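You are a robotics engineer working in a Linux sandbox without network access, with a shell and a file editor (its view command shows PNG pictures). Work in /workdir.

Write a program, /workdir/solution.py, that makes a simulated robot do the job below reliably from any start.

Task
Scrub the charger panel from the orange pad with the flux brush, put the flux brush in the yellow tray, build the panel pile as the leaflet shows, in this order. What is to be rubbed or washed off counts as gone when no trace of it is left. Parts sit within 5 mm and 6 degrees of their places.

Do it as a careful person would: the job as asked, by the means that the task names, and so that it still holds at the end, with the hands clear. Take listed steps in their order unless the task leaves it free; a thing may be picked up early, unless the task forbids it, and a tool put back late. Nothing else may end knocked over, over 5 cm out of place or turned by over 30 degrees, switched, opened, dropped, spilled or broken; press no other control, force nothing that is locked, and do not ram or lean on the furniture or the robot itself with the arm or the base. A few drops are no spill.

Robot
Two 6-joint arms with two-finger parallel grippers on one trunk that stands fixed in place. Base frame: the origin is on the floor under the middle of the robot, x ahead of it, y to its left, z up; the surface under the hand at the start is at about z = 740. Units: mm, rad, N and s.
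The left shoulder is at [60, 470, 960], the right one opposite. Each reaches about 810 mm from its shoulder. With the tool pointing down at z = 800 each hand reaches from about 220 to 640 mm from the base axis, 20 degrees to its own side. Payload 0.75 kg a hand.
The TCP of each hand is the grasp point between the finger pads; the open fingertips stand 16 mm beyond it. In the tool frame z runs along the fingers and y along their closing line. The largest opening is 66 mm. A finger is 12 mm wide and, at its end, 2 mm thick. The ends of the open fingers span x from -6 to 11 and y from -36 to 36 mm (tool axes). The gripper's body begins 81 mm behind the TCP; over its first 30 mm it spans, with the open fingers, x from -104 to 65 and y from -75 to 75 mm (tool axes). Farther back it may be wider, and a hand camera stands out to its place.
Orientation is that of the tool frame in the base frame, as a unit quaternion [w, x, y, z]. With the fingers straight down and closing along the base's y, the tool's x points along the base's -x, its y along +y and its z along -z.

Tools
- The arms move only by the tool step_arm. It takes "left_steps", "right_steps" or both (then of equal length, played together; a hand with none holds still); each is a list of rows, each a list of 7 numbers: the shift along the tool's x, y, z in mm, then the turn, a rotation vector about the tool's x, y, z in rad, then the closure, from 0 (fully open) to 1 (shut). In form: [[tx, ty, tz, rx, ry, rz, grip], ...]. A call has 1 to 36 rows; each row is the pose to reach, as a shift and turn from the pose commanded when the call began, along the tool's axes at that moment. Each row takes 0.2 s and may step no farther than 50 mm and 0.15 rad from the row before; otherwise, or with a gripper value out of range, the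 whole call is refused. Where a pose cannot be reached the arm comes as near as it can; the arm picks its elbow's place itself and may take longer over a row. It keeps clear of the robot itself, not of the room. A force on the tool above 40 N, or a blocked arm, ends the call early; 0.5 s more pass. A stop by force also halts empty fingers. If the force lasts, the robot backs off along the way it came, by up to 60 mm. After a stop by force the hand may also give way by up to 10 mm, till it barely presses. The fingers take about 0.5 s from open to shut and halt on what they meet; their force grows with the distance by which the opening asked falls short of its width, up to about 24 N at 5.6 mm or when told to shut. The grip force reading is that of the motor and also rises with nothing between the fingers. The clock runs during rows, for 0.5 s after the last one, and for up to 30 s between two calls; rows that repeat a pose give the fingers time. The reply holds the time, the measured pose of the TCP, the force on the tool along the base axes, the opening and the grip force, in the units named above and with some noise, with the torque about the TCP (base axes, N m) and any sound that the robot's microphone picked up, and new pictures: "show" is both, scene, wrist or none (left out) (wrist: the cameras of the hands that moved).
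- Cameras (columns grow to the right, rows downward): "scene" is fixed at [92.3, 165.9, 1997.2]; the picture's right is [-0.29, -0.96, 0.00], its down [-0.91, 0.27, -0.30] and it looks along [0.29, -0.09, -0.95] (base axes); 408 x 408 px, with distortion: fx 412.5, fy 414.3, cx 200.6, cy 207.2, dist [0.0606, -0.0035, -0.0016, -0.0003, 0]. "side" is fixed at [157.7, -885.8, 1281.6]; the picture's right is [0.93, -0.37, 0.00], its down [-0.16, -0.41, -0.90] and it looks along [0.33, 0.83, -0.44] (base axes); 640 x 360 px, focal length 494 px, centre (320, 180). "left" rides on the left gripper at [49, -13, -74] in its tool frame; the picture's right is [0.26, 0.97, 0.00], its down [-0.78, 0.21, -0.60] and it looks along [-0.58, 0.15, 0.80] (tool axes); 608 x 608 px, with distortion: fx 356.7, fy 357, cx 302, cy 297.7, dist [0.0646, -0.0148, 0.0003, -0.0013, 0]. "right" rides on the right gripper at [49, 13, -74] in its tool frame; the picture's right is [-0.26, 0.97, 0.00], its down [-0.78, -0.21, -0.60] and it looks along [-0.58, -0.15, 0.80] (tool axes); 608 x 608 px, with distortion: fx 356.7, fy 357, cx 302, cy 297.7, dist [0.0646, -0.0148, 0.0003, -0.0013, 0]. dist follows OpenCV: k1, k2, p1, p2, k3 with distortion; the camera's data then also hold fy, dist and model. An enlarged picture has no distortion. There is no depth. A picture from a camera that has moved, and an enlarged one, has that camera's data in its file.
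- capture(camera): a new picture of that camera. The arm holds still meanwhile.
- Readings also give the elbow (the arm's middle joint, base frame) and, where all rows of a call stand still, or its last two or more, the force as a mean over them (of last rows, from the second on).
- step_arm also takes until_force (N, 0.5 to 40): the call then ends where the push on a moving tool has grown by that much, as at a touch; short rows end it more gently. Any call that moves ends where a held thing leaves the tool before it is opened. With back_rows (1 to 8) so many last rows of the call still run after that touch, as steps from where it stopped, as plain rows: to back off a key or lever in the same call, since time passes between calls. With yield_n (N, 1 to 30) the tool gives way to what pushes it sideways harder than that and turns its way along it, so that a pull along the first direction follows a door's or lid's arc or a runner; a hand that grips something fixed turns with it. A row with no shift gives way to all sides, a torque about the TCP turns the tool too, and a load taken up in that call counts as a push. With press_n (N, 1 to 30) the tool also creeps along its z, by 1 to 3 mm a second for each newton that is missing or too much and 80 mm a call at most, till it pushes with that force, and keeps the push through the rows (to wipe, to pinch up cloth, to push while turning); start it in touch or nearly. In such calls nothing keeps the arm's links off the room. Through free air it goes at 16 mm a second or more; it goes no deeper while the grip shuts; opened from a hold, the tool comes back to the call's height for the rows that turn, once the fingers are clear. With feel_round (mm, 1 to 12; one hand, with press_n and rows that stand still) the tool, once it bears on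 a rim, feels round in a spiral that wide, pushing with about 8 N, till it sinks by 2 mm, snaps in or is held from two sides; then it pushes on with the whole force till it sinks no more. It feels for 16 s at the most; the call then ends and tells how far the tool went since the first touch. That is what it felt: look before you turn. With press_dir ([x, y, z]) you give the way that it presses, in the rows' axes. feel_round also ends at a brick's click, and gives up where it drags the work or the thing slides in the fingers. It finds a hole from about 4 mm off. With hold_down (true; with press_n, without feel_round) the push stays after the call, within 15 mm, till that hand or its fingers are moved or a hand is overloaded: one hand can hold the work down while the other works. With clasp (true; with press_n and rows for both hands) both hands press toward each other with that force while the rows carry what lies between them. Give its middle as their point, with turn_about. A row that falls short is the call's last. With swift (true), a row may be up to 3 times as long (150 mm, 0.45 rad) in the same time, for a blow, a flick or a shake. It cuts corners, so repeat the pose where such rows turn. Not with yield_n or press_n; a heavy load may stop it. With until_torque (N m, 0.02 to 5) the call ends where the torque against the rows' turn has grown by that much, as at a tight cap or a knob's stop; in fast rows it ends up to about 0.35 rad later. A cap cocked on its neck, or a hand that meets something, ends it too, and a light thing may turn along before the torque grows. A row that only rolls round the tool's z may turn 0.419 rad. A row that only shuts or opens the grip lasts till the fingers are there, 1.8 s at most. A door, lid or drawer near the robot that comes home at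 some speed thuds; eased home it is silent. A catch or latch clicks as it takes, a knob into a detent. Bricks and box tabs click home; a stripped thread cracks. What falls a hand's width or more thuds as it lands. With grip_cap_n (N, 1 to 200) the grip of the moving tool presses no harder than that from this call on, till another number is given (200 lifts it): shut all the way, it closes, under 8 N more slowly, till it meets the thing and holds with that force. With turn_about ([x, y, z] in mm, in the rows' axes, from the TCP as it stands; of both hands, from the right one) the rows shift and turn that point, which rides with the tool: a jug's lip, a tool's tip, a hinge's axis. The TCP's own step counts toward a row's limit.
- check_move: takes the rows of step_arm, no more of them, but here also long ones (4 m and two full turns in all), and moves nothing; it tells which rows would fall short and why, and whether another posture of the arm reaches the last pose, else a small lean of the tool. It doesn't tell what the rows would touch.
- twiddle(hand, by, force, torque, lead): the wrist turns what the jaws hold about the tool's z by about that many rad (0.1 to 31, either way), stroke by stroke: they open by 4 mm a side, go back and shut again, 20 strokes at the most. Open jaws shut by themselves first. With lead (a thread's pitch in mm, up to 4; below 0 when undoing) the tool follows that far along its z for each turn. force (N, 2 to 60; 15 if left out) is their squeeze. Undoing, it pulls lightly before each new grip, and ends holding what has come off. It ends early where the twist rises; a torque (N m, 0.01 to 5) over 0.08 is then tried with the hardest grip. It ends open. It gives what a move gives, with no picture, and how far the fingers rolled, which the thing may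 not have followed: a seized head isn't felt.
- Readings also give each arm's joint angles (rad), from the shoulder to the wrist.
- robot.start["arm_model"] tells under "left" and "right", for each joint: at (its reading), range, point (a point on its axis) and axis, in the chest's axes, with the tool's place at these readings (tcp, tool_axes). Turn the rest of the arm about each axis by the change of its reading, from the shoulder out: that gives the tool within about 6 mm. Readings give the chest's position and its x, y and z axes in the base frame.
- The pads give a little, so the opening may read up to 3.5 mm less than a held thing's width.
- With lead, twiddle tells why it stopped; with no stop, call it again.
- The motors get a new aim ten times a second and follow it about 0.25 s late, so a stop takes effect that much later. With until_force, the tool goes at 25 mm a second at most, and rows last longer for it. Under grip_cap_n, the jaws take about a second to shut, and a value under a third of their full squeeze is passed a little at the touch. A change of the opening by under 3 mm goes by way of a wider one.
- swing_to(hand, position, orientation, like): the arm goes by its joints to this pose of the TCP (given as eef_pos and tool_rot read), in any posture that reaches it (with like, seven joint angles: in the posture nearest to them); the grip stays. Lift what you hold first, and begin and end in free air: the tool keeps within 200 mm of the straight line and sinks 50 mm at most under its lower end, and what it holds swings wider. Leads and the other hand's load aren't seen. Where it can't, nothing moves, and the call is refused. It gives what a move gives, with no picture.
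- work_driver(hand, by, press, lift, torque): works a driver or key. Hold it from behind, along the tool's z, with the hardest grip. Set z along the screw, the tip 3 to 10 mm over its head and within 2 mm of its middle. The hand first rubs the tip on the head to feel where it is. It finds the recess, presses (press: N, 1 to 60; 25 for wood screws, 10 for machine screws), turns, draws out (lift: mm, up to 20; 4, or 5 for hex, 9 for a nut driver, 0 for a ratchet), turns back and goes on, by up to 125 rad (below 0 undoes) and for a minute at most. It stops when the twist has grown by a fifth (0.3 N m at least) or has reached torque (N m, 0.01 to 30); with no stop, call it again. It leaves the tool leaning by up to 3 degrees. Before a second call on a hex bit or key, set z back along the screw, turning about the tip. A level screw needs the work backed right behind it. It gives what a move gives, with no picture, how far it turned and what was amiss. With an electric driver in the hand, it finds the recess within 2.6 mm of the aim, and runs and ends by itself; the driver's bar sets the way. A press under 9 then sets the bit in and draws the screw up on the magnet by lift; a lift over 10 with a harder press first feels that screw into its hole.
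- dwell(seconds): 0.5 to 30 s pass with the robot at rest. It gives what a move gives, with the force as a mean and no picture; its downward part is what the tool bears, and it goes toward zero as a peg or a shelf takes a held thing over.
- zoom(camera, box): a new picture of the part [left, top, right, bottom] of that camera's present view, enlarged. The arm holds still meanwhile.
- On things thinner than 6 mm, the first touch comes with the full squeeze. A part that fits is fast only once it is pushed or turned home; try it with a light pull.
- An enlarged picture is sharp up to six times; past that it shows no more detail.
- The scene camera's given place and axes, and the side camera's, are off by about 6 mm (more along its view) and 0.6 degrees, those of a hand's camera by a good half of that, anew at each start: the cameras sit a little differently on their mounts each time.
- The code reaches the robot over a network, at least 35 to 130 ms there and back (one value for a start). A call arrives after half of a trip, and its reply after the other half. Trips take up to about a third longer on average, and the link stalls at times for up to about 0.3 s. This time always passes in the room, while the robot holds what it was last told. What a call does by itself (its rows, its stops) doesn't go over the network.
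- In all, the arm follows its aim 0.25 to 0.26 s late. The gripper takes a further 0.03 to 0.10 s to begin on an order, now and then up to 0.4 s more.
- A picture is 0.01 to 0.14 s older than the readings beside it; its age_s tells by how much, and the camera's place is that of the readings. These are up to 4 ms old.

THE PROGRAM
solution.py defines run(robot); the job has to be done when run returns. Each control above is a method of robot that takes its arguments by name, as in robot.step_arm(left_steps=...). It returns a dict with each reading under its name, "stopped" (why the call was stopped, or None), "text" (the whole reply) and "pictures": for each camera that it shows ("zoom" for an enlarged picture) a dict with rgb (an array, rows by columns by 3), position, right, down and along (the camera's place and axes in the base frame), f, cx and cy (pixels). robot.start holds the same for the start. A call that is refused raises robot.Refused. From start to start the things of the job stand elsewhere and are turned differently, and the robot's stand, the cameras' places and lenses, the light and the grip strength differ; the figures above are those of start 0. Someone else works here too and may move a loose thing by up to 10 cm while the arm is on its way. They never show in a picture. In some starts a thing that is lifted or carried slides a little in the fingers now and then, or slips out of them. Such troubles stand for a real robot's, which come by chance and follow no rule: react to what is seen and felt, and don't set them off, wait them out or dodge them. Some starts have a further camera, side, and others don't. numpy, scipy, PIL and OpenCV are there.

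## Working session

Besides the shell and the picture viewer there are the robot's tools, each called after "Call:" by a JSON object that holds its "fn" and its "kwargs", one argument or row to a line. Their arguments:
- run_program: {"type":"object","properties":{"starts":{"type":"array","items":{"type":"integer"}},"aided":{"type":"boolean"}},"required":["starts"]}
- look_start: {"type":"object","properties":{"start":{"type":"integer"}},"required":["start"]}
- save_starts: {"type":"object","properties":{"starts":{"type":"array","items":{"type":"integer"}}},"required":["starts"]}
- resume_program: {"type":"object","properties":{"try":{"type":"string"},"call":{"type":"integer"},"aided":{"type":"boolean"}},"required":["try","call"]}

Start 0 reads:
time: 0.0
left_eef_pos: [319.3, 722.8, 1065.5]
left_tool_rot: [-0.008, -0.002, 1.0, -0.004]
left_force: [-0.3, -0.8, -0.5]
left_wrist_torque: [-0.01, 0.02, 0.0]
left_grip_width: 66.1
left_grip_force: 0.0
left_joint angles: [-0.771, 0.021, 0.0, 1.527, -0.003, 1.611, -0.768]
left_elbow: [106.8, 517.3, 1258.2]
right_eef_pos: [371.8, -189.2, 1001.4]
right_tool_rot: [-0.006, -0.002, 1.0, -0.006]
right_force: [-0.4, -0.3, 0.2]
right_wrist_torque: [0.06, -0.03, 0.01]
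right_grip_width: 65.9
right_grip_force: 0.0
right_joint angles: [0.733, 0.227, 0.0, 1.47, 0.0, 1.463, 0.728]
right_elbow: [152.3, -385.6, 1238.9]
chest position: [0.1, -0.1, 960.0]
chest axes: [[1.0, 0.0, 0.0], [0.0, 1.0, 0.0], [0.0, 0.0, 1.0]]
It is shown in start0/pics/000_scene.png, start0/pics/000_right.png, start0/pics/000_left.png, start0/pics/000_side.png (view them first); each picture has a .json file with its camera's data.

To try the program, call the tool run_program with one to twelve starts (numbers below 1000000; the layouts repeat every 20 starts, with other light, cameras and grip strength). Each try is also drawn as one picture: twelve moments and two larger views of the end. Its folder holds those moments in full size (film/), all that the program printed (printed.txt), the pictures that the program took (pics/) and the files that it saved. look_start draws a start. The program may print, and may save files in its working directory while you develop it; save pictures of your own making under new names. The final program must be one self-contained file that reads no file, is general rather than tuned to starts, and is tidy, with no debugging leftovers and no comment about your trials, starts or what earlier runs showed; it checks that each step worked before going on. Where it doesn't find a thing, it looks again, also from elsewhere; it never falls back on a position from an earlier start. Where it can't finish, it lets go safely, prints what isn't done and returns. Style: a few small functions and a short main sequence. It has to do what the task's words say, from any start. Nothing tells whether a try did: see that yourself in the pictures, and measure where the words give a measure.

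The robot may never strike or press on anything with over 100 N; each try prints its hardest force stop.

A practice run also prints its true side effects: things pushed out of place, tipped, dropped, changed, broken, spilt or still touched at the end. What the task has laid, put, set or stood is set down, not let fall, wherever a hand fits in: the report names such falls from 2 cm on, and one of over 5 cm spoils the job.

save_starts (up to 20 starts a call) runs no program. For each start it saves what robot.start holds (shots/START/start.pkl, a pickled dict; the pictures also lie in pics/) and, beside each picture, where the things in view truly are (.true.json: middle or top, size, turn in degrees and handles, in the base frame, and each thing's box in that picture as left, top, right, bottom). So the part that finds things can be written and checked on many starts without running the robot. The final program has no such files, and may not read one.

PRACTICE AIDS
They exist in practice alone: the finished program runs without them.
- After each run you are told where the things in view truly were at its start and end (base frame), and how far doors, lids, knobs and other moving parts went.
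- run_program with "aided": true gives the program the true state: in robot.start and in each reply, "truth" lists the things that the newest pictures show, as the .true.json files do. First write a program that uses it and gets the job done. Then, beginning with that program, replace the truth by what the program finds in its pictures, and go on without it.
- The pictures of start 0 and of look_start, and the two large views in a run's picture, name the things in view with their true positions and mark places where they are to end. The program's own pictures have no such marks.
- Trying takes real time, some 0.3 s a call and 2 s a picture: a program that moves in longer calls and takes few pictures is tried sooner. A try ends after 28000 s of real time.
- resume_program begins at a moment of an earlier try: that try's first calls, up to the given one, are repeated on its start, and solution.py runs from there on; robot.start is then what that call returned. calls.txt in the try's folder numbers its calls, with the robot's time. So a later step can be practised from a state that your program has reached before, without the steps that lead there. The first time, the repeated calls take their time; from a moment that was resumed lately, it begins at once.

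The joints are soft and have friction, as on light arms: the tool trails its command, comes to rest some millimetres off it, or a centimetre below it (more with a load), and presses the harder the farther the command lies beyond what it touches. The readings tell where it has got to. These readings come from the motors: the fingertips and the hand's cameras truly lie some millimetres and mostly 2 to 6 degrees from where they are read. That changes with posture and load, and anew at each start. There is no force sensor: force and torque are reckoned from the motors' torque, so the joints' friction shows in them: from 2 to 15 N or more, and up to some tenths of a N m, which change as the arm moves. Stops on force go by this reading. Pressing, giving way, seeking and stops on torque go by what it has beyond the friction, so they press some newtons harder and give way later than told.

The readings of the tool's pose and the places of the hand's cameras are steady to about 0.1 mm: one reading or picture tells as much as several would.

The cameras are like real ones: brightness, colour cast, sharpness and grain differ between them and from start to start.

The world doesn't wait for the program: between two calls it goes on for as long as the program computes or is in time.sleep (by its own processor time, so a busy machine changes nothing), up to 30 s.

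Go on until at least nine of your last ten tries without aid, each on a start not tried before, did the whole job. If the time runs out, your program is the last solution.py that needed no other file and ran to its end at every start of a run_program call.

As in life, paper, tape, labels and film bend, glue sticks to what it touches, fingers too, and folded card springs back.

```bash
cd /workdir && ls -laR . | head -60 && cat start0/pics/*.json; nproc; free -g; python3 -V
```

```text
.:
total 16
drwxr-xr-x  4 agent agent 4096 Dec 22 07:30 .
drwxr-xr-x 22 root  root  4096 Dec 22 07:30 ..
drwxr-xr-x  2 agent agent 4096 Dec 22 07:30 pics
drwxr-xr-x  3 agent agent 4096 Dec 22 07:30 start0

./pics:
total 8
drwxr-xr-x 2 agent agent 4096 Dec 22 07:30 .
drwxr-xr-x 4 agent agent 4096 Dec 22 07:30 ..

./start0:
total 12
drwxr-xr-x 3 agent agent 4096 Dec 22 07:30 .
drwxr-xr-x 4 agent agent 4096 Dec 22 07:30 ..
drwxr-xr-x 2 agent agent 4096 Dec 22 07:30 pics

./start0/pics:
total 1444
drwxr-xr-x 2 agent agent   4096 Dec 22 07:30 .
drwxr-xr-x 3 agent agent   4096 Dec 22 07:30 ..
-rw-r--r-- 1 agent agent    275 Jan  1  1970 000_left.json
-rw-r--r-- 1 agent agent 393728 Jan  1  1970 000_left.png
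-rw-r--r-- 1 agent agent    277 Jan  1  1970 000_right.json
-rw-r--r-- 1 agent agent 461334 Jan  1  1970 000_right.png
-rw-r--r-- 1 agent agent    275 Jan  1  1970 000_scene.json
-rw-r--r-- 1 agent agent 236681 Jan  1  1970 000_scene.png
-rw-r--r-- 1 agent agent    195 Jan  1  1970 000_side.json
-rw-r--r-- 1 agent agent 355925 Jan  1  1970 000_side.png
{"position": [272.4, 710.9, 1140.3], "right": [-0.2583, 0.9661, -0.0042], "down": [0.7848, 0.2124, 0.5822], "along": [0.5633, 0.1471, -0.813], "f": 356.7, "cx": 302.0, "cy": 297.7, "fy": 357.0, "dist": [0.0646, -0.0148, 0.0003, -0.0013, 0], "model": "radial", "age_s": 0.045}{"position": [324.7, -175.8, 1075.8], "right": [0.2531, 0.9674, -0.014], "down": [0.7844, -0.1967, 0.5882], "along": [0.5663, -0.1599, -0.8086], "f": 356.7, "cx": 302.0, "cy": 297.7, "fy": 357.0, "dist": [0.0646, -0.0148, 0.0003, -0.0013, 0], "model": "radial", "age_s": 0.044}{"position": [92.3, 165.9, 1997.2], "right": [-0.2868, -0.958, 0.0], "down": [-0.9144, 0.2737, -0.2983], "along": [0.2858, -0.0855, -0.9545], "f": 412.5, "cx": 200.6, "cy": 207.2, "fy": 414.3, "dist": [0.0606, -0.0035, -0.0016, -0.0003, 0], "model": "radial", "age_s": 0.095}{"position": [157.7, -885.8, 1281.6], "right": [0.93, -0.3676, 0.0], "down": [-0.1631, -0.4125, -0.8962], "along": [0.3295, 0.8335, -0.4436], "f": 494.5, "cx": 320.0, "cy": 180.0, "age_s": 0.049}2
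               total        used        free      shared  buff/cache   available
Mem:               3           0           3           0           0           3
Swap:              0           0           0
Python 3.13.15
```

View /workdir/start0/pics/000_scene.png

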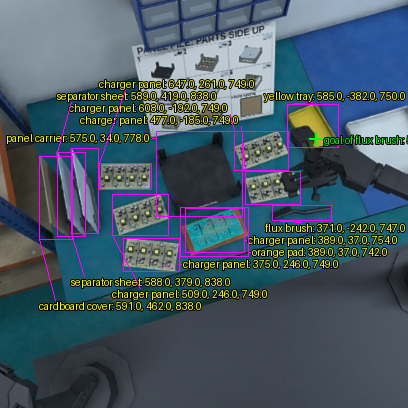

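View /workdir/start0/pics/000_right.png

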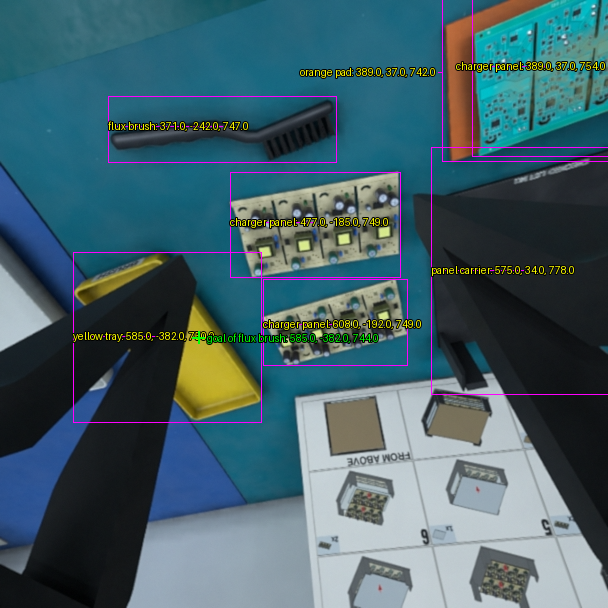

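View /workdir/start0/pics/000_left.png

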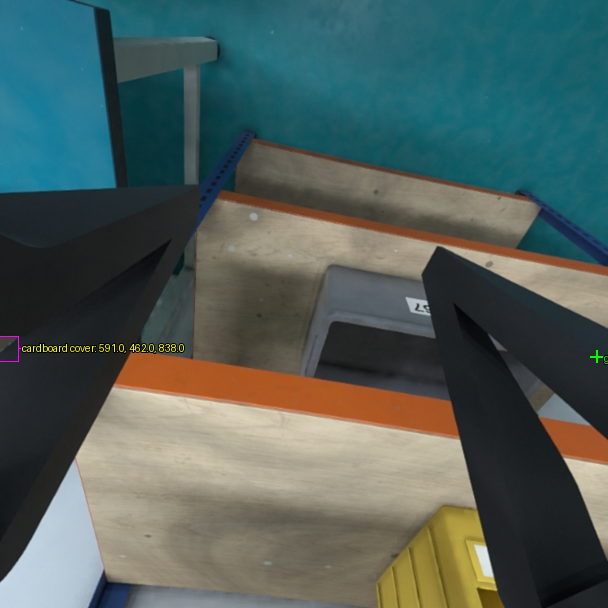

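View /workdir/start0/pics/000_side.png

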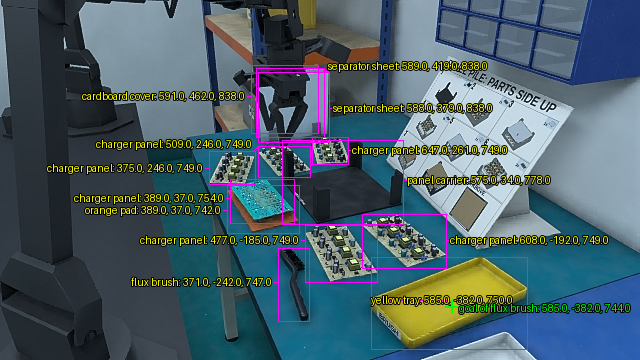

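Call:
{"fn": "save_starts", "kwargs": {
  "starts": [0,1,2,3,4,5,6,7,8,9,10,11,12,13,14,15,16,17,18,19]
}}

```text
shots/0: start.pkl, pics/000_scene.true.json, pics/000_right.true.json, pics/000_left.true.json, pics/000_side.true.json
shots/1: start.pkl, pics/000_scene.true.json, pics/000_right.true.json, pics/000_left.true.json, pics/000_side.true.json
shots/2: start.pkl, pics/000_scene.true.json, pics/000_right.true.json, pics/000_left.true.json, pics/000_side.true.json
shots/3: start.pkl, pics/000_scene.true.json, pics/000_right.true.json, pics/000_left.true.json, pics/000_side.true.json
shots/4: start.pkl, pics/000_scene.true.json, pics/000_right.true.json, pics/000_left.true.json, pics/000_side.true.json
shots/5: start.pkl, pics/000_scene.true.json, pics/000_right.true.json, pics/000_left.true.json, pics/000_side.true.json
shots/6: start.pkl, pics/000_scene.true.json, pics/000_right.true.json, pics/000_left.true.json, pics/000_side.true.json
shots/7: start.pkl, pics/000_scene.true.json, pics/000_right.true.json, pics/000_left.true.json, pics/000_side.true.json
shots/8: start.pkl, pics/000_scene.true.json, pics/000_right.true.json, pics/000_left.true.json, pics/000_side.true.json
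shots/9: start.pkl, pics/000_scene.true.json, pics/000_right.true.json, pics/000_left.true.json, pics/000_side.true.json
shots/10: start.pkl, pics/000_scene.true.json, pics/000_right.true.json, pics/000_left.true.json, pics/000_side.true.json
shots/11: start.pkl, pics/000_scene.true.json, pics/000_right.true.json, pics/000_left.true.json, pics/000_side.true.json
shots/12: start.pkl, pics/000_scene.true.json, pics/000_right.true.json, pics/000_left.true.json, pics/000_side.true.json
shots/13: start.pkl, pics/000_scene.true.json, pics/000_right.true.json, pics/000_left.true.json, pics/000_side.true.json
shots/14: start.pkl, pics/000_scene.true.json, pics/000_right.true.json, pics/000_left.true.json, pics/000_side.true.json
shots/15: start.pkl, pics/000_scene.true.json, pics/000_right.true.json, pics/000_left.true.json, pics/000_side.true.json
shots/16: start.pkl, pics/000_scene.true.json, pics/000_right.true.json, pics/000_left.true.json, pics/000_side.true.json
shots/17: start.pkl, pics/000_scene.true.json, pics/000_right.true.json, pics/000_left.true.json, pics/000_side.true.json
shots/18: start.pkl, pics/000_scene.true.json, pics/000_right.true.json, pics/000_left.true.json, pics/000_side.true.json
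shots/19: start.pkl, pics/000_scene.true.json, pics/000_right.true.json, pics/000_left.true.json, pics/000_side.true.json
```

```bash
cd /workdir && ls shots/0 shots/0/pics && cat shots/0/pics/000_scene.true.json && python3 -c "
import pickle
d=pickle.load(open('shots/0/start.pkl','rb'))
for k,v in d.items():
    if k=='pictures':
        for c,p in v.items(): print(c,{a:(b if a!='rgb' else b.shape) for a,b in p.items()})
    else: print(k,v)
"
```

```text
shots/0:
pics
start.pkl

shots/0/pics:
000_left.json
000_left.png
000_left.true.json
000_right.json
000_right.png
000_right.true.json
000_scene.json
000_scene.png
000_scene.true.json
000_side.json
000_side.png
000_side.true.json
{"time_s": 0.0, "things": [{"name": "flux brush", "centre": [371.0, -242.0, 747.0], "size": [182.0, 14.0, 63.0], "yaw": 96.0, "tilt": 90, "foot_top_z": [740.0, 754.0], "box": [272, 205, 331, 220]}, {"name": "charger panel", "centre": [389.0, 37.0, 754.0], "size": [160.0, 86.0, 18.0], "yaw": 95.0, "tilt": 180, "foot_top_z": [745.0, 763.0], "box": [185, 208, 244, 252]}, {"name": "yellow tray", "top": [585.0, -382.0, 744.0], "size": [97.0, 232.0], "yaw": -83.0}, {"name": "panel carrier", "centre": [575.0, 34.0, 778.0], "size": [218.0, 204.0, 76.0], "yaw": -89.0, "tilt": 0, "foot_top_z": [740.0, 816.0], "box": [156, 131, 242, 216]}, {"name": "charger panel", "centre": [477.0, -185.0, 749.0], "size": [160.0, 86.0, 18.0], "yaw": 85.0, "tilt": 0, "foot_top_z": [740.0, 758.0], "box": [245, 171, 300, 204]}, {"name": "charger panel", "centre": [608.0, -192.0, 749.0], "size": [160.0, 86.0, 18.0], "yaw": -86.0, "tilt": 0, "foot_top_z": [740.0, 758.0], "box": [234, 131, 288, 170]}, {"name": "separator sheet", "centre": [588.0, 379.0, 838.0], "size": [200.0, 186.0, 2.0], "yaw": -2.0, "tilt": 92, "foot_top_z":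 [745.0, 931.0], "box": [71, 148, 98, 233]}, {"name": "charger panel", "centre": [375.0, 246.0, 749.0], "size": [160.0, 86.0, 18.0], "yaw": 67.0, "tilt": 0, "foot_top_z": [740.0, 758.0], "box": [123, 238, 179, 271]}, {"name": "charger panel", "centre": [509.0, 246.0, 749.0], "size": [160.0, 86.0, 18.0], "yaw": -88.0, "tilt": 0, "foot_top_z": [740.0, 758.0], "box": [112, 194, 168, 235]}, {"name": "separator sheet", "centre": [589.0, 419.0, 838.0], "size": [200.0, 186.0, 2.0], "yaw": -2.0, "tilt": 92, "foot_top_z": [745.0, 931.0], "box": [57, 152, 85, 236]}, {"name": "charger panel", "centre": [647.0, 261.0, 749.0], "size": [160.0, 86.0, 18.0], "yaw": -106.0, "tilt": 0, "foot_top_z": [740.0, 758.0], "box": [99, 163, 151, 189]}, {"name": "cardboard cover", "centre": [591.0, 462.0, 838.0], "size": [200.0, 186.0, 4.0], "yaw": -2.0, "tilt": 90, "foot_top_z": [745.0, 931.0], "box": [39, 156, 72, 239]}, {"name": "orange pad", "centre": [389.0, 37.0, 742.0], "size": [190.0, 100.0, 5.0], "yaw": -87.0, "tilt": 0, "foot_top_z": [740.0, 745.0], "box": [180, 207, 248, 256]}, {"name": "yellow tray", "centre": [585.0, -382.0, 750.0], "size": [105.0, 240.0, 20.0], "yaw": -83.0, "tilt": 0, "foot_top_z": [740.0, 760.0], "box": [287, 104, 338, 147]}]}stopped None
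text time: 0.0
left_eef_pos: [319.3, 722.8, 1065.5]
left_tool_rot: [-0.008, -0.002, 1.0, -0.004]
left_force: [-0.3, -0.8, -0.5]
left_wrist_torque: [-0.01, 0.02, 0.0]
left_grip_width: 66.1
left_grip_force: 0.0
left_joint angles: [-0.771, 0.021, 0.0, 1.527, -0.003, 1.611, -0.768]
left_elbow: [106.8, 517.3, 1258.2]
right_eef_pos: [371.8, -189.2, 1001.4]
right_tool_rot: [-0.006, -0.002, 1.0, -0.006]
right_force: [-0.4, -0.3, 0.2]
right_wrist_torque: [0.06, -0.03, 0.01]
right_grip_width: 65.9
right_grip_force: 0.0
right_joint angles: [0.733, 0.227, 0.0, 1.47, 0.0, 1.463, 0.728]
right_elbow: [152.3, -385.6, 1238.9]
chest position: [0.1, -0.1, 960.0]
chest axes: [[1.0, 0.0, 0.0], [0.0, 1.0, 0.0], [0.0, 0.0, 1.0]]
time 0.0
left_eef_pos [319.3, 722.8, 1065.5]
left_tool_rot [-0.008, -0.002, 1.0, -0.004]
left_force [-0.3, -0.8, -0.5]
left_wrist_torque [-0.01, 0.02, 0.0]
left_grip_width 66.1
left_grip_force 0.0
left_joint angles [-0.771, 0.021, 0.0, 1.527, -0.003, 1.611, -0.768]
left_elbow [106.8, 517.3, 1258.2]
right_eef_pos [371.8, -189.2, 1001.4]
right_tool_rot [-0.006, -0.002, 1.0, -0.006]
right_force [-0.4, -0.3, 0.2]
right_wrist_torque [0.06, -0.03, 0.01]
right_grip_width 65.9
right_grip_force 0.0
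right_joint angles [0.733, 0.227, 0.0, 1.47, 0.0, 1.463, 0.728]
right_elbow [152.3, -385.6, 1238.9]
chest position [0.1, -0.1, 960.0]
chest axes [[1.0, 0.0, 0.0], [0.0, 1.0, 0.0], [0.0, 0.0, 1.0]]
scene {'position': array([  92.3,  165.9, 1997.2]), 'right': array([-0.2868, -0.958 ,  0.    ]), 'down': array([-0.9144,  0.2737, -0.2983]), 'along': array([ 0.2858, -0.0855, -0.9545]), 'f': 412.5, 'cx': 200.6, 'cy': 207.2, 'fy': 414.3, 'dist': array([ 0.0606, -0.0035, -0.0016, -0.0003,  0.    ]), 'model': 'radial', 'age_s': 0.095, 'rgb': (408, 408, 3)}
right {'position': array([ 324.7, -175.8, 1075.8]), 'right': array([ 0.2531,  0.9674, -0.014 ]), 'down': array([ 0.7844, -0.1967,  0.5882]), 'along': array([ 0.5663, -0.1599, -0.8086]), 'f': 356.7, 'cx': 302.0, 'cy': 297.7, 'fy': 357.0, 'dist': array([ 0.0646, -0.0148,  0.0003, -0.0013,  0.    ]), 'model': 'radial', 'age_s': 0.044, 'rgb': (608, 608, 3)}
left {'position': array([ 272.4,  710.9, 1140.3]), 'right': array([-0.2583,  0.9661, -0.0042]), 'down': array([0.7848, 0.2124, 0.5822]), 'along': array([ 0.5633,  0.1471, -0.813 ]), 'f': 356.7, 'cx': 302.0, 'cy': 297.7, 'fy': 357.0, 'dist': array([ 0.0646, -0.0148,  0.0003, -0.0013,  0.    ]), 'model': 'radial', 'age_s': 0.045, 'rgb': (608, 608, 3)}
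side {'position': array([ 157.7, -885.8, 1281.6]), 'right': array([ 0.93  , -0.3676,  0.    ]), 'down': array([-0.1631, -0.4125, -0.8962]), 'along': array([ 0.3295,  0.8335, -0.4436]), 'f': 494.5, 'cx': 320.0, 'cy': 180.0, 'age_s': 0.049, 'rgb': (360, 640, 3)}
arm_model {'left': {'at': [-0.77074, 0.02094, 0.0, 1.52786, -0.00419, 1.61076, -0.76864], 'range': [[-3.05433, 3.05433], [-1.81514, 1.22173], [0.0, 0.0], [0.03491, 3.10669], [-3.05433, 3.05433], [-1.8326, 2.19911], [-3.05433, 3.05433]], 'point': [[60.0, 470.0, -48.1], [60.0, 470.0, 0.0], [60.0, 470.0, 0.0], [107.2, 515.9, 298.7], [250.7, 655.1, 303.1], [322.4, 724.8, 305.3], [320.7, 723.8, 200.5]], 'axis': [[0.0, 0.0, -1.0], [-0.6966, 0.7175, 0.0], [0.0, 0.0, 0.0], [-0.6966, 0.7175, 0.0], [-0.7173, -0.6964, -0.0219], [-0.6967, 0.7174, 0.0042], [0.0159, 0.0096, 0.9998]], 'slides': [False, False, False, False, False, False, False], 'tcp': [319.3, 722.9, 105.6], 'tool_axes': [[-0.9999, -0.0029, 0.0152], [-0.0031, 1.0, -0.0095], [-0.0151, -0.0096, -0.9998]]}, 'right': {'at': [0.73286, 0.22689, 0.0, 1.47009, 0.0, 1.46224, 0.72833], 'range': [[-3.05433, 3.05433], [-1.81514, 1.22173], [0.0, 0.0], [0.03491, 3.10669], [-3.05433, 3.05433], [-1.8326, 2.19911], [-3.05433, 3.05433]], 'point': [[60.0, -470.0, -48.0], [60.0, -470.0, 0.0], [60.0, -470.0, 0.0], [153.3, -386.0, 278.9], [300.8, -253.3, 253.7], [374.5, -186.9, 241.1], [373.1, -188.2, 136.4]], 'axis': [[0.0, 0.0, 1.0], [-0.669, 0.7432, 0.0], [0.0, 0.0, 0.0], [-0.669, 0.7432, 0.0], [0.7373, 0.6637, -0.1259], [-0.669, 0.7433, 0.0001], [-0.0132, -0.0118, -0.9998]], 'slides': [False, False, False, False, False, False, False], 'tcp': [371.9, -189.3, 41.4], 'tool_axes': [[-0.9999, -0.0038, 0.0124], [-0.0039, 0.9999, -0.0117], [-0.0124, -0.0118, -0.9999]]}}
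```

```bash
cd /workdir && cat > dump.py <<'E'
import json,glob,pickle
for s in range(20):
    things={}
    for f in sorted(glob.glob(f'shots/{s}/pics/*.true.json')):
        for t in json.load(open(f))['things']:
            if 'centre' in t: things[(t['name'],tuple(t['centre']))]=t
    d=pickle.load(open(f'shots/{s}/start.pkl','rb'))
    print('==',s,list(d['pictures']),d['left_eef_pos'],d['right_eef_pos'],'scene',d['pictures']['scene']['position'],d['pictures']['scene']['rgb'].shape, d['pictures']['scene']['f'])
    for k,t in sorted(things.items()):
        print('  ',t['name'][:9],[int(x) for x in t['centre']],[int(x) for x in t['size']],int(t['yaw']),t['tilt'],end=';')
    print()
E
python3 dump.py
```

```text
== 0 ['scene', 'right', 'left', 'side'] [319.3, 722.8, 1065.5] [371.8, -189.2, 1001.4] scene [  92.3  165.9 1997.2] (408, 408, 3) 412.5
   cardboard [591, 462, 838] [200, 186, 4] -2 90;   charger p [375, 246, 749] [160, 86, 18] 67 0;   charger p [389, 37, 754] [160, 86, 18] 95 180;   charger p [477, -185, 749] [160, 86, 18] 85 0;   charger p [509, 246, 749] [160, 86, 18] -88 0;   charger p [608, -192, 749] [160, 86, 18] -86 0;   charger p [647, 261, 749] [160, 86, 18] -106 0;   flux brus [371, -242, 747] [182, 14, 63] 96 90;   orange pa [389, 37, 742] [190, 100, 5] -87 0;   panel car [575, 34, 778] [218, 204, 76] -89 0;   separator [588, 379, 838] [200, 186, 2] -2 92;   separator [589, 419, 838] [200, 186, 2] -2 92;   yellow tr [585, -382, 750] [105, 240, 20] -83 0;
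== 1 ['scene', 'right', 'left', 'side'] [316.5, 722.2, 1036.5] [322.4, -143.7, 1017.3] scene [  69.7  142.6 2019.4] (408, 408, 3) 287.9
   cardboard [588, 470, 838] [200, 186, 4] -10 90;   charger p [370, 33, 754] [160, 86, 18] 90 180;   charger p [373, 266, 749] [160, 86, 18] -84 0;   charger p [486, -175, 749] [160, 86, 18] -93 0;   charger p [503, 265, 749] [160, 86, 18] -89 0;   charger p [625, -176, 749] [160, 86, 18] 76 0;   charger p [641, 265, 749] [160, 86, 18] -87 0;   flux brus [367, -262, 747] [182, 14, 63] 90 90;   orange pa [370, 33, 742] [190, 100, 5] -92 0;   panel car [598, 46, 778] [218, 204, 76] -88 0;   separator [573, 388, 838] [200, 186, 2] -10 92;   separator [580, 427, 838] [200, 186, 2] -10 92;   yellow tr [600, -373, 750] [105, 240, 20] -76 0;
== 2 ['scene', 'right', 'left', 'side'] [354.6, 220.2, 1013.7] [278.3, -76.5, 1063.6] scene [ 126.4   41.3 1930.2] (408, 408, 3) 334.4
   cardboard [540, 530, 838] [200, 186, 4] 5 90;   charger p [275, 306, 749] [160, 86, 18] -102 0;   charger p [286, 70, 754] [160, 86, 18] 94 180;   charger p [390, -156, 749] [160, 86, 18] -88 0;   charger p [419, 322, 749] [160, 86, 18] -104 0;   charger p [563, -167, 749] [160, 86, 18] -85 0;   charger p [565, 318, 749] [160, 86, 18] -82 0;   flux brus [251, -192, 747] [182, 14, 63] 90 90;   leaflet [749, 123, 873] [420, 193, 265] -87 0;   orange pa [286, 70, 742] [190, 100, 5] -88 0;   panel car [480, 93, 778] [218, 204, 76] -96 0;   separator [544, 487, 838] [200, 186, 2] 5 92;   separator [547, 447, 838] [200, 186, 2] 5 92;   sheet hol [544, 490, 762] [104, 180, 45] -85 0;
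== 3 ['scene', 'right', 'left', 'side'] [339.3, 95.9, 979.7] [356.4, -216.1, 1060.6] scene [ 521.4 -190.8 1961.7] (408, 408, 3) 338.0
   cardboard [470, 366, 838] [200, 186, 4] 0 90;   charger p [374, 152, 749] [160, 86, 18] -106 0;   charger p [385, -81, 754] [160, 86, 18] 88 180;   charger p [514, 173, 749] [160, 86, 18] -91 0;   charger p [520, -286, 749] [160, 86, 18] -93 0;   charger p [660, -270, 749] [160, 86, 18] -74 0;   charger p [686, 169, 749] [160, 86, 18] -100 0;   flux brus [369, -303, 747] [182, 14, 63] 103 90;   orange pa [385, -81, 742] [190, 100, 5] -94 0;   panel car [584, -54, 778] [218, 204, 76] -90 0;   separator [469, 283, 838] [200, 186, 2] 0 92;   separator [470, 323, 838] [200, 186, 2] 0 92;   sheet hol [470, 326, 762] [104, 180, 45] -90 0;
== 4 ['scene', 'right', 'left', 'side'] [336.4, 105.7, 979.8] [305.1, -177.8, 1091.1] scene [ 418.6  -99.7 1955.5] (408, 408, 3) 368.8
   cardboard [313, 418, 838] [200, 186, 4] 7 90;   charger p [233, 0, 754] [160, 86, 18] 92 180;   charger p [249, 193, 749] [160, 86, 18] -92 0;   charger p [347, -233, 749] [160, 86, 18] -90 0;   charger p [353, 215, 749] [160, 86, 18] -89 0;   charger p [470, -229, 749] [160, 86, 18] -85 0;   charger p [599, 207, 749] [160, 86, 18] -168 0;   flux brus [226, -330, 747] [182, 14, 63] 79 90;   leaflet [694, -91, 873] [420, 193, 265] -84 0;   orange pa [233, 0, 742] [190, 100, 5] -90 0;   panel car [418, 0, 778] [218, 204, 76] -87 0;   separator [318, 375, 838] [200, 186, 2] 7 92;   separator [323, 335, 838] [200, 186, 2] 7 92;   sheet hol [318, 379, 762] [104, 180, 45] -83 0;
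== 5 ['scene', 'right', 'left', 'side'] [373.1, 255.8, 1054.6] [347.2, -58.7, 999.8] scene [ 166.7   21.6 1937.8] (408, 408, 3) 312.3
   cardboard [497, 533, 838] [200, 186, 4] 4 90;   charger p [279, 440, 749] [160, 86, 18] -85 0;   charger p [290, 104, 754] [160, 86, 18] 79 180;   charger p [374, -134, 749] [160, 86, 18] -100 0;   charger p [415, 331, 749] [160, 86, 18] -92 0;   charger p [525, -119, 749] [160, 86, 18] -101 0;   charger p [541, 324, 749] [160, 86, 18] -93 0;   flux brus [257, -167, 747] [182, 14, 63] 90 90;   orange pa [290, 104, 742] [190, 100, 5] -103 0;   panel car [500, 104, 778] [218, 204, 76] -93 0;   separator [500, 489, 838] [200, 186, 2] 4 92;   separator [503, 449, 838] [200, 186, 2] 4 92;   sheet hol [500, 493, 762] [104, 180, 45] -86 0;   yellow tr [465, -352, 750] [105, 240, 20] -88 0;
== 6 ['scene', 'right', 'left', 'side'] [313.5, 163.3, 1038.1] [314.7, -159.7, 1050.3] scene [ 694.8  138.4 1866. ] (408, 408, 3) 340.5
   cardboard [471, 471, 838] [200, 186, 4] 1 90;   charger p [375, 223, 749] [160, 86, 18] -92 0;   charger p [389, 27, 754] [160, 86, 18] 87 180;   charger p [460, -189, 749] [160, 86, 18] -82 0;   charger p [509, 273, 749] [160, 86, 18] -94 0;   charger p [637, 277, 749] [160, 86, 18] -94 0;   charger p [645, -213, 749] [160, 86, 18] -79 0;   flux brus [357, -217, 747] [182, 14, 63] 90 90;   orange pa [389, 27, 742] [190, 100, 5] -95 0;   panel car [589, 41, 778] [218, 204, 76] 104 0;   separator [472, 427, 838] [200, 186, 2] 1 92;   separator [473, 387, 838] [200, 186, 2] 1 92;   sheet hol [472, 431, 762] [104, 180, 45] -89 0;   yellow tr [496, -392, 750] [105, 240, 20] -93 0;
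== 7 ['scene', 'right', 'left', 'side'] [339.2, 697.7, 1045.0] [312.4, -165.1, 1101.8] scene [ 535.1  167.  2058.1] (408, 408, 3) 393.4
   cardboard [576, 418, 838] [200, 186, 4] 7 90;   charger p [367, 263, 749] [160, 86, 18] -91 0;   charger p [388, -10, 754] [160, 86, 18] 92 180;   charger p [478, -248, 749] [160, 86, 18] -93 0;   charger p [502, 206, 749] [160, 86, 18] -93 0;   charger p [624, -229, 749] [160, 86, 18] -97 0;   charger p [626, 207, 749] [160, 86, 18] -96 0;   flux brus [362, -289, 747] [182, 14, 63] 92 90;   orange pa [388, -10, 742] [190, 100, 5] -90 0;   panel car [560, -7, 778] [218, 204, 76] -88 0;   separator [582, 375, 838] [200, 186, 2] 7 92;   separator [586, 335, 838] [200, 186, 2] 7 92;
== 8 ['scene', 'right', 'left', 'side'] [305.6, 177.8, 1103.4] [284.6, -47.7, 1048.0] scene [ 120.5  270.5 1903.5] (408, 408, 3) 362.9
   cardboard [543, 521, 838] [200, 186, 4] -11 90;   charger p [332, 99, 754] [160, 86, 18] 99 180;   charger p [336, 419, 749] [160, 86, 18] 100 0;   charger p [419, -137, 749] [160, 86, 18] -82 0;   charger p [453, 315, 749] [160, 86, 18] -89 0;   charger p [573, 315, 749] [160, 86, 18] -92 0;   charger p [607, -127, 749] [160, 86, 18] -55 0;   flux brus [310, -171, 747] [182, 14, 63] 89 90;   orange pa [332, 99, 742] [190, 100, 5] -83 0;   panel car [557, 100, 778] [218, 204, 76] -85 0;   separator [527, 439, 838] [200, 186, 2] -11 92;   separator [535, 479, 838] [200, 186, 2] -11 92;
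== 9 ['scene', 'right', 'left', 'side'] [266.9, 110.1, 1085.3] [319.6, -149.7, 1028.7] scene [ 120.9 -189.9 1919.2] (408, 408, 3) 334.8
   cardboard [425, 428, 838] [200, 186, 4] 6 90;   charger p [268, 287, 749] [160, 86, 18] -90 0;   charger p [300, 2, 754] [160, 86, 18] 78 180;   charger p [356, -273, 749] [160, 86, 18] -88 0;   charger p [404, 223, 749] [160, 86, 18] -82 0;   charger p [482, -275, 749] [160, 86, 18] -96 0;   charger p [543, 222, 749] [160, 86, 18] -92 0;   flux brus [247, -269, 747] [182, 14, 63] 90 90;   orange pa [300, 2, 742] [190, 100, 5] -104 0;   panel car [517, -7, 778] [218, 204, 76] -82 0;   separator [430, 385, 838] [200, 186, 2] 6 92;   separator [434, 345, 838] [200, 186, 2] 6 92;   yellow tr [482, -450, 750] [105, 240, 20] -83 0;
== 10 ['scene', 'right', 'left', 'side'] [370.7, 192.0, 1004.2] [332.8, -116.0, 980.2] scene [ 222.6   73.4 1920.9] (408, 408, 3) 337.2
   cardboard [417, 478, 838] [200, 186, 4] -5 90;   charger p [327, 242, 749] [160, 86, 18] -97 0;   charger p [350, 14, 754] [160, 86, 18] 95 180;   charger p [428, -200, 749] [160, 86, 18] -87 0;   charger p [446, 280, 749] [160, 86, 18] -86 0;   charger p [573, -193, 749] [160, 86, 18] 71 0;   charger p [597, 302, 749] [160, 86, 18] 82 0;   flux brus [302, -222, 747] [182, 14, 63] 89 90;   orange pa [350, 14, 742] [190, 100, 5] -87 0;   panel car [540, 40, 778] [218, 204, 76] -101 0;   separator [409, 395, 838] [200, 186, 2] -5 92;   separator [413, 435, 838] [200, 186, 2] -5 92;   sheet hol [413, 438, 762] [104, 180, 45] -95 0;   yellow tr [483, -381, 750] [105, 240, 20] -103 0;
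== 11 ['scene', 'right', 'left', 'side'] [349.6, 40.6, 978.5] [332.6, -253.1, 1110.9] scene [  12.3 -359.4 2220.9] (408, 408, 3) 496.7
   cardboard [594, 375, 838] [200, 186, 4] 4 90;   charger p [382, 155, 749] [160, 86, 18] -83 0;   charger p [396, -87, 754] [160, 86, 18] 86 180;   charger p [503, 163, 749] [160, 86, 18] -93 0;   charger p [511, -290, 749] [160, 86, 18] -104 0;   charger p [622, 163, 749] [160, 86, 18] -100 0;   charger p [638, -312, 749] [160, 86, 18] 94 0;   flux brus [366, -367, 747] [182, 14, 63] 94 90;   orange pa [396, -87, 742] [190, 100, 5] -96 0;   panel car [592, -63, 778] [218, 204, 76] -83 0;   separator [597, 332, 838] [200, 186, 2] 4 92;   separator [600, 292, 838] [200, 186, 2] 4 92;   sheet hol [597, 335, 762] [104, 180, 45] -86 0;
== 12 ['scene', 'right', 'left', 'side'] [364.5, 279.5, 1002.2] [351.5, -17.6, 978.5] scene [ 345.2  204.3 2323.3] (408, 408, 3) 481.6
   cardboard [553, 568, 838] [200, 186, 4] -3 90;   charger p [340, 416, 749] [160, 86, 18] -96 0;   charger p [346, 132, 754] [160, 86, 18] 83 180;   charger p [418, -103, 749] [160, 86, 18] -94 0;   charger p [453, 365, 749] [160, 86, 18] -89 0;   charger p [594, -130, 749] [160, 86, 18] 41 0;   charger p [599, 372, 749] [160, 86, 18] -85 0;   flux brus [322, -85, 747] [182, 14, 63] 90 90;   orange pa [346, 132, 742] [190, 100, 5] -99 0;   panel car [548, 140, 778] [218, 204, 76] -83 0;   separator [549, 484, 838] [200, 186, 2] -3 92;   separator [551, 524, 838] [200, 186, 2] -3 92;   sheet hol [551, 528, 762] [104, 180, 45] -93 0;   yellow tr [596, -299, 750] [105, 240, 20] -88 0;
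== 13 ['scene', 'right', 'left', 'side'] [270.1, 102.3, 1080.6] [373.7, -183.9, 980.5] scene [  70.1 -217.2 1933.1] (408, 408, 3) 343.9
   cardboard [520, 425, 838] [200, 186, 4] 7 90;   charger p [276, -27, 754] [160, 86, 18] 90 180;   charger p [287, 276, 749] [160, 86, 18] -89 0;   charger p [383, -257, 749] [160, 86, 18] 89 0;   charger p [410, 222, 749] [160, 86, 18] -92 0;   charger p [546, -241, 749] [160, 86, 18] -105 0;   charger p [562, 217, 749] [160, 86, 18] -82 0;   flux brus [275, -313, 747] [182, 14, 63] 97 90;   orange pa [276, -27, 742] [190, 100, 5] -92 0;   panel car [481, -3, 778] [218, 204, 76] -90 0;   separator [525, 382, 838] [200, 186, 2] 7 92;   separator [529, 342, 838] [200, 186, 2] 7 92;   yellow tr [537, -436, 750] [105, 240, 20] -84 0;
== 14 ['scene', 'right', 'left', 'side'] [312.2, 166.5, 1083.4] [379.3, -173.0, 980.2] scene [  -2.5 -261.1 2176.8] (408, 408, 3) 506.4
   cardboard [578, 464, 838] [200, 186, 4] 3 90;   charger p [323, 3, 754] [160, 86, 18] 93 180;   charger p [323, 253, 749] [160, 86, 18] -100 0;   charger p [444, -196, 749] [160, 86, 18] -87 0;   charger p [446, 241, 749] [160, 86, 18] -89 0;   charger p [591, 239, 749] [160, 86, 18] -179 0;   charger p [600, -195, 749] [160, 86, 18] -17 0;   flux brus [303, -201, 747] [182, 14, 63] 92 90;   orange pa [323, 3, 742] [190, 100, 5] -89 0;   panel car [555, 28, 778] [218, 204, 76] 0 0;   separator [581, 421, 838] [200, 186, 2] 3 92;   separator [583, 381, 838] [200, 186, 2] 3 92;   yellow tr [482, -370, 750] [105, 240, 20] -97 0;
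== 15 ['scene', 'right', 'left', 'side'] [290.0, 203.3, 1105.1] [340.1, -93.2, 1004.3] scene [ -56.3  166.9 1863.9] (408, 408, 3) 342.4
   cardboard [532, 522, 838] [200, 186, 4] 1 90;   charger p [263, 344, 749] [160, 86, 18] -90 0;   charger p [305, 105, 754] [160, 86, 18] 90 180;   charger p [398, -137, 749] [160, 86, 18] -80 0;   charger p [401, 316, 749] [160, 86, 18] -94 0;   charger p [563, -123, 749] [160, 86, 18] 85 0;   charger p [627, 332, 749] [160, 86, 18] 90 0;   flux brus [272, -178, 747] [182, 14, 63] 81 90;   orange pa [305, 105, 742] [190, 100, 5] -92 0;   panel car [487, 99, 778] [218, 204, 76] -89 0;   separator [533, 478, 838] [200, 186, 2] 1 92;   separator [534, 438, 838] [200, 186, 2] 1 92;   yellow tr [484, -338, 750] [105, 240, 20] -104 0;
== 16 ['scene', 'right', 'left', 'side'] [389.4, 240.0, 1024.4] [335.0, -109.1, 980.2] scene [ 116.6  281.9 1845.6] (408, 408, 3) 322.4
   cardboard [524, 461, 838] [200, 186, 4] -5 90;   charger p [317, 378, 749] [160, 86, 18] -99 0;   charger p [321, 56, 754] [160, 86, 18] 92 180;   charger p [453, -207, 749] [160, 86, 18] -99 0;   charger p [453, 265, 749] [160, 86, 18] -89 0;   charger p [576, -189, 749] [160, 86, 18] -85 0;   charger p [577, 261, 749] [160, 86, 18] -87 0;   flux brus [342, -208, 747] [182, 14, 63] 89 90;   orange pa [321, 56, 742] [190, 100, 5] -90 0;   panel car [540, 40, 778] [218, 204, 76] -167 0;   separator [517, 378, 838] [200, 186, 2] -5 92;   separator [520, 418, 838] [200, 186, 2] -5 92;   sheet hol [521, 421, 762] [104, 180, 45] -95 0;   yellow tr [476, -394, 750] [105, 240, 20] -81 0;
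== 17 ['scene', 'right', 'left', 'side'] [402.8, 301.8, 1018.9] [349.5, -50.1, 1029.6] scene [  17.1 -185.5 1876.5] (408, 408, 3) 349.3
   cardboard [404, 525, 838] [200, 186, 4] 1 90;   charger p [275, 295, 749] [160, 86, 18] -95 0;   charger p [297, 93, 754] [160, 86, 18] 102 180;   charger p [396, -145, 749] [160, 86, 18] -102 0;   charger p [406, 327, 749] [160, 86, 18] -83 0;   charger p [522, 325, 749] [160, 86, 18] -86 0;   charger p [533, -159, 749] [160, 86, 18] -81 0;   flux brus [259, -151, 747] [182, 14, 63] 92 90;   orange pa [297, 93, 742] [190, 100, 5] -80 0;   panel car [493, 96, 778] [218, 204, 76] -98 0;   separator [405, 482, 838] [200, 186, 2] 1 92;   separator [406, 442, 838] [200, 186, 2] 1 92;   sheet hol [405, 485, 762] [104, 180, 45] -89 0;   yellow tr [520, -338, 750] [105, 240, 20] -96 0;
== 18 ['scene', 'right', 'left', 'side'] [369.9, 193.4, 1013.0] [330.4, -122.1, 1001.8] scene [  20.6   84.3 2270.1] (408, 408, 3) 509.0
   cardboard [542, 485, 838] [200, 186, 4] -1 90;   charger p [315, 237, 749] [160, 86, 18] -89 0;   charger p [364, 26, 754] [160, 86, 18] 76 180;   charger p [429, -199, 749] [160, 86, 18] -96 0;   charger p [438, 282, 749] [160, 86, 18] -96 0;   charger p [600, -178, 749] [160, 86, 18] -107 0;   charger p [615, 278, 749] [160, 86, 18] -107 0;   flux brus [303, -192, 747] [182, 14, 63] 93 90;   orange pa [364, 26, 742] [190, 100, 5] -106 0;   panel car [564, 55, 778] [218, 204, 76] -92 0;   separator [541, 401, 838] [200, 186, 2] -1 92;   separator [542, 441, 838] [200, 186, 2] -1 92;   sheet hol [542, 445, 762] [104, 180, 45] -91 0;   yellow tr [580, -374, 750] [105, 240, 20] -82 0;
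== 19 ['scene', 'right', 'left', 'side'] [349.4, 43.5, 1002.1] [379.6, -289.5, 1046.9] scene [ -13.8  -14.5 1914.7] (408, 408, 3) 365.9
   cardboard [532, 377, 838] [200, 186, 4] 7 90;   charger p [274, 123, 749] [160, 86, 18] -81 0;   charger p [288, -60, 754] [160, 86, 18] 92 180;   charger p [386, -282, 749] [160, 86, 18] -109 0;   charger p [399, 174, 749] [160, 86, 18] -89 0;   charger p [533, -283, 749] [160, 86, 18] -84 0;   charger p [563, 171, 749] [160, 86, 18] -79 0;   flux brus [251, -319, 747] [182, 14, 63] 87 90;   leaflet [724, -190, 873] [420, 193, 265] -94 0;   orange pa [288, -60, 742] [190, 100, 5] -90 0;   panel car [467, -56, 778] [218, 204, 76] -84 0;   separator [537, 334, 838] [200, 186, 2] 7 92;   separator [543, 295, 838] [200, 186, 2] 7 92;   sheet hol [537, 338, 762] [104, 180, 45] -83 0;   yellow tr [518, -486, 750] [105, 240, 20] -86 0;
```

```bash
cd /workdir && python3 -c "
import cv2,numpy as np
ims=[cv2.imread(f'shots/{s}/pics/000_scene.png') for s in range(20)]
print([i.shape for i in ims])
ims=[cv2.resize(i,(408,408)) for i in ims]
for k in range(2):
  m=np.vstack([np.hstack(ims[k*10+r*4:k*10+r*4+4] + [np.zeros((408,408,3),np.uint8)]*(4-len(ims[k*10+r*4:k*10+r*4+4]))) for r in range(3)])
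  cv2.imwrite(f'pics/m{k}.png',m)
"
```

```text
[(408, 408, 3), (408, 408, 3), (408, 408, 3), (408, 408, 3), (408, 408, 3), (408, 408, 3), (408, 408, 3), (408, 408, 3), (408, 408, 3), (408, 408, 3), (408, 408, 3), (408, 408, 3), (408, 408, 3), (408, 408, 3), (408, 408, 3), (408, 408, 3), (408, 408, 3), (408, 408, 3), (408, 408, 3), (408, 408, 3)]
```

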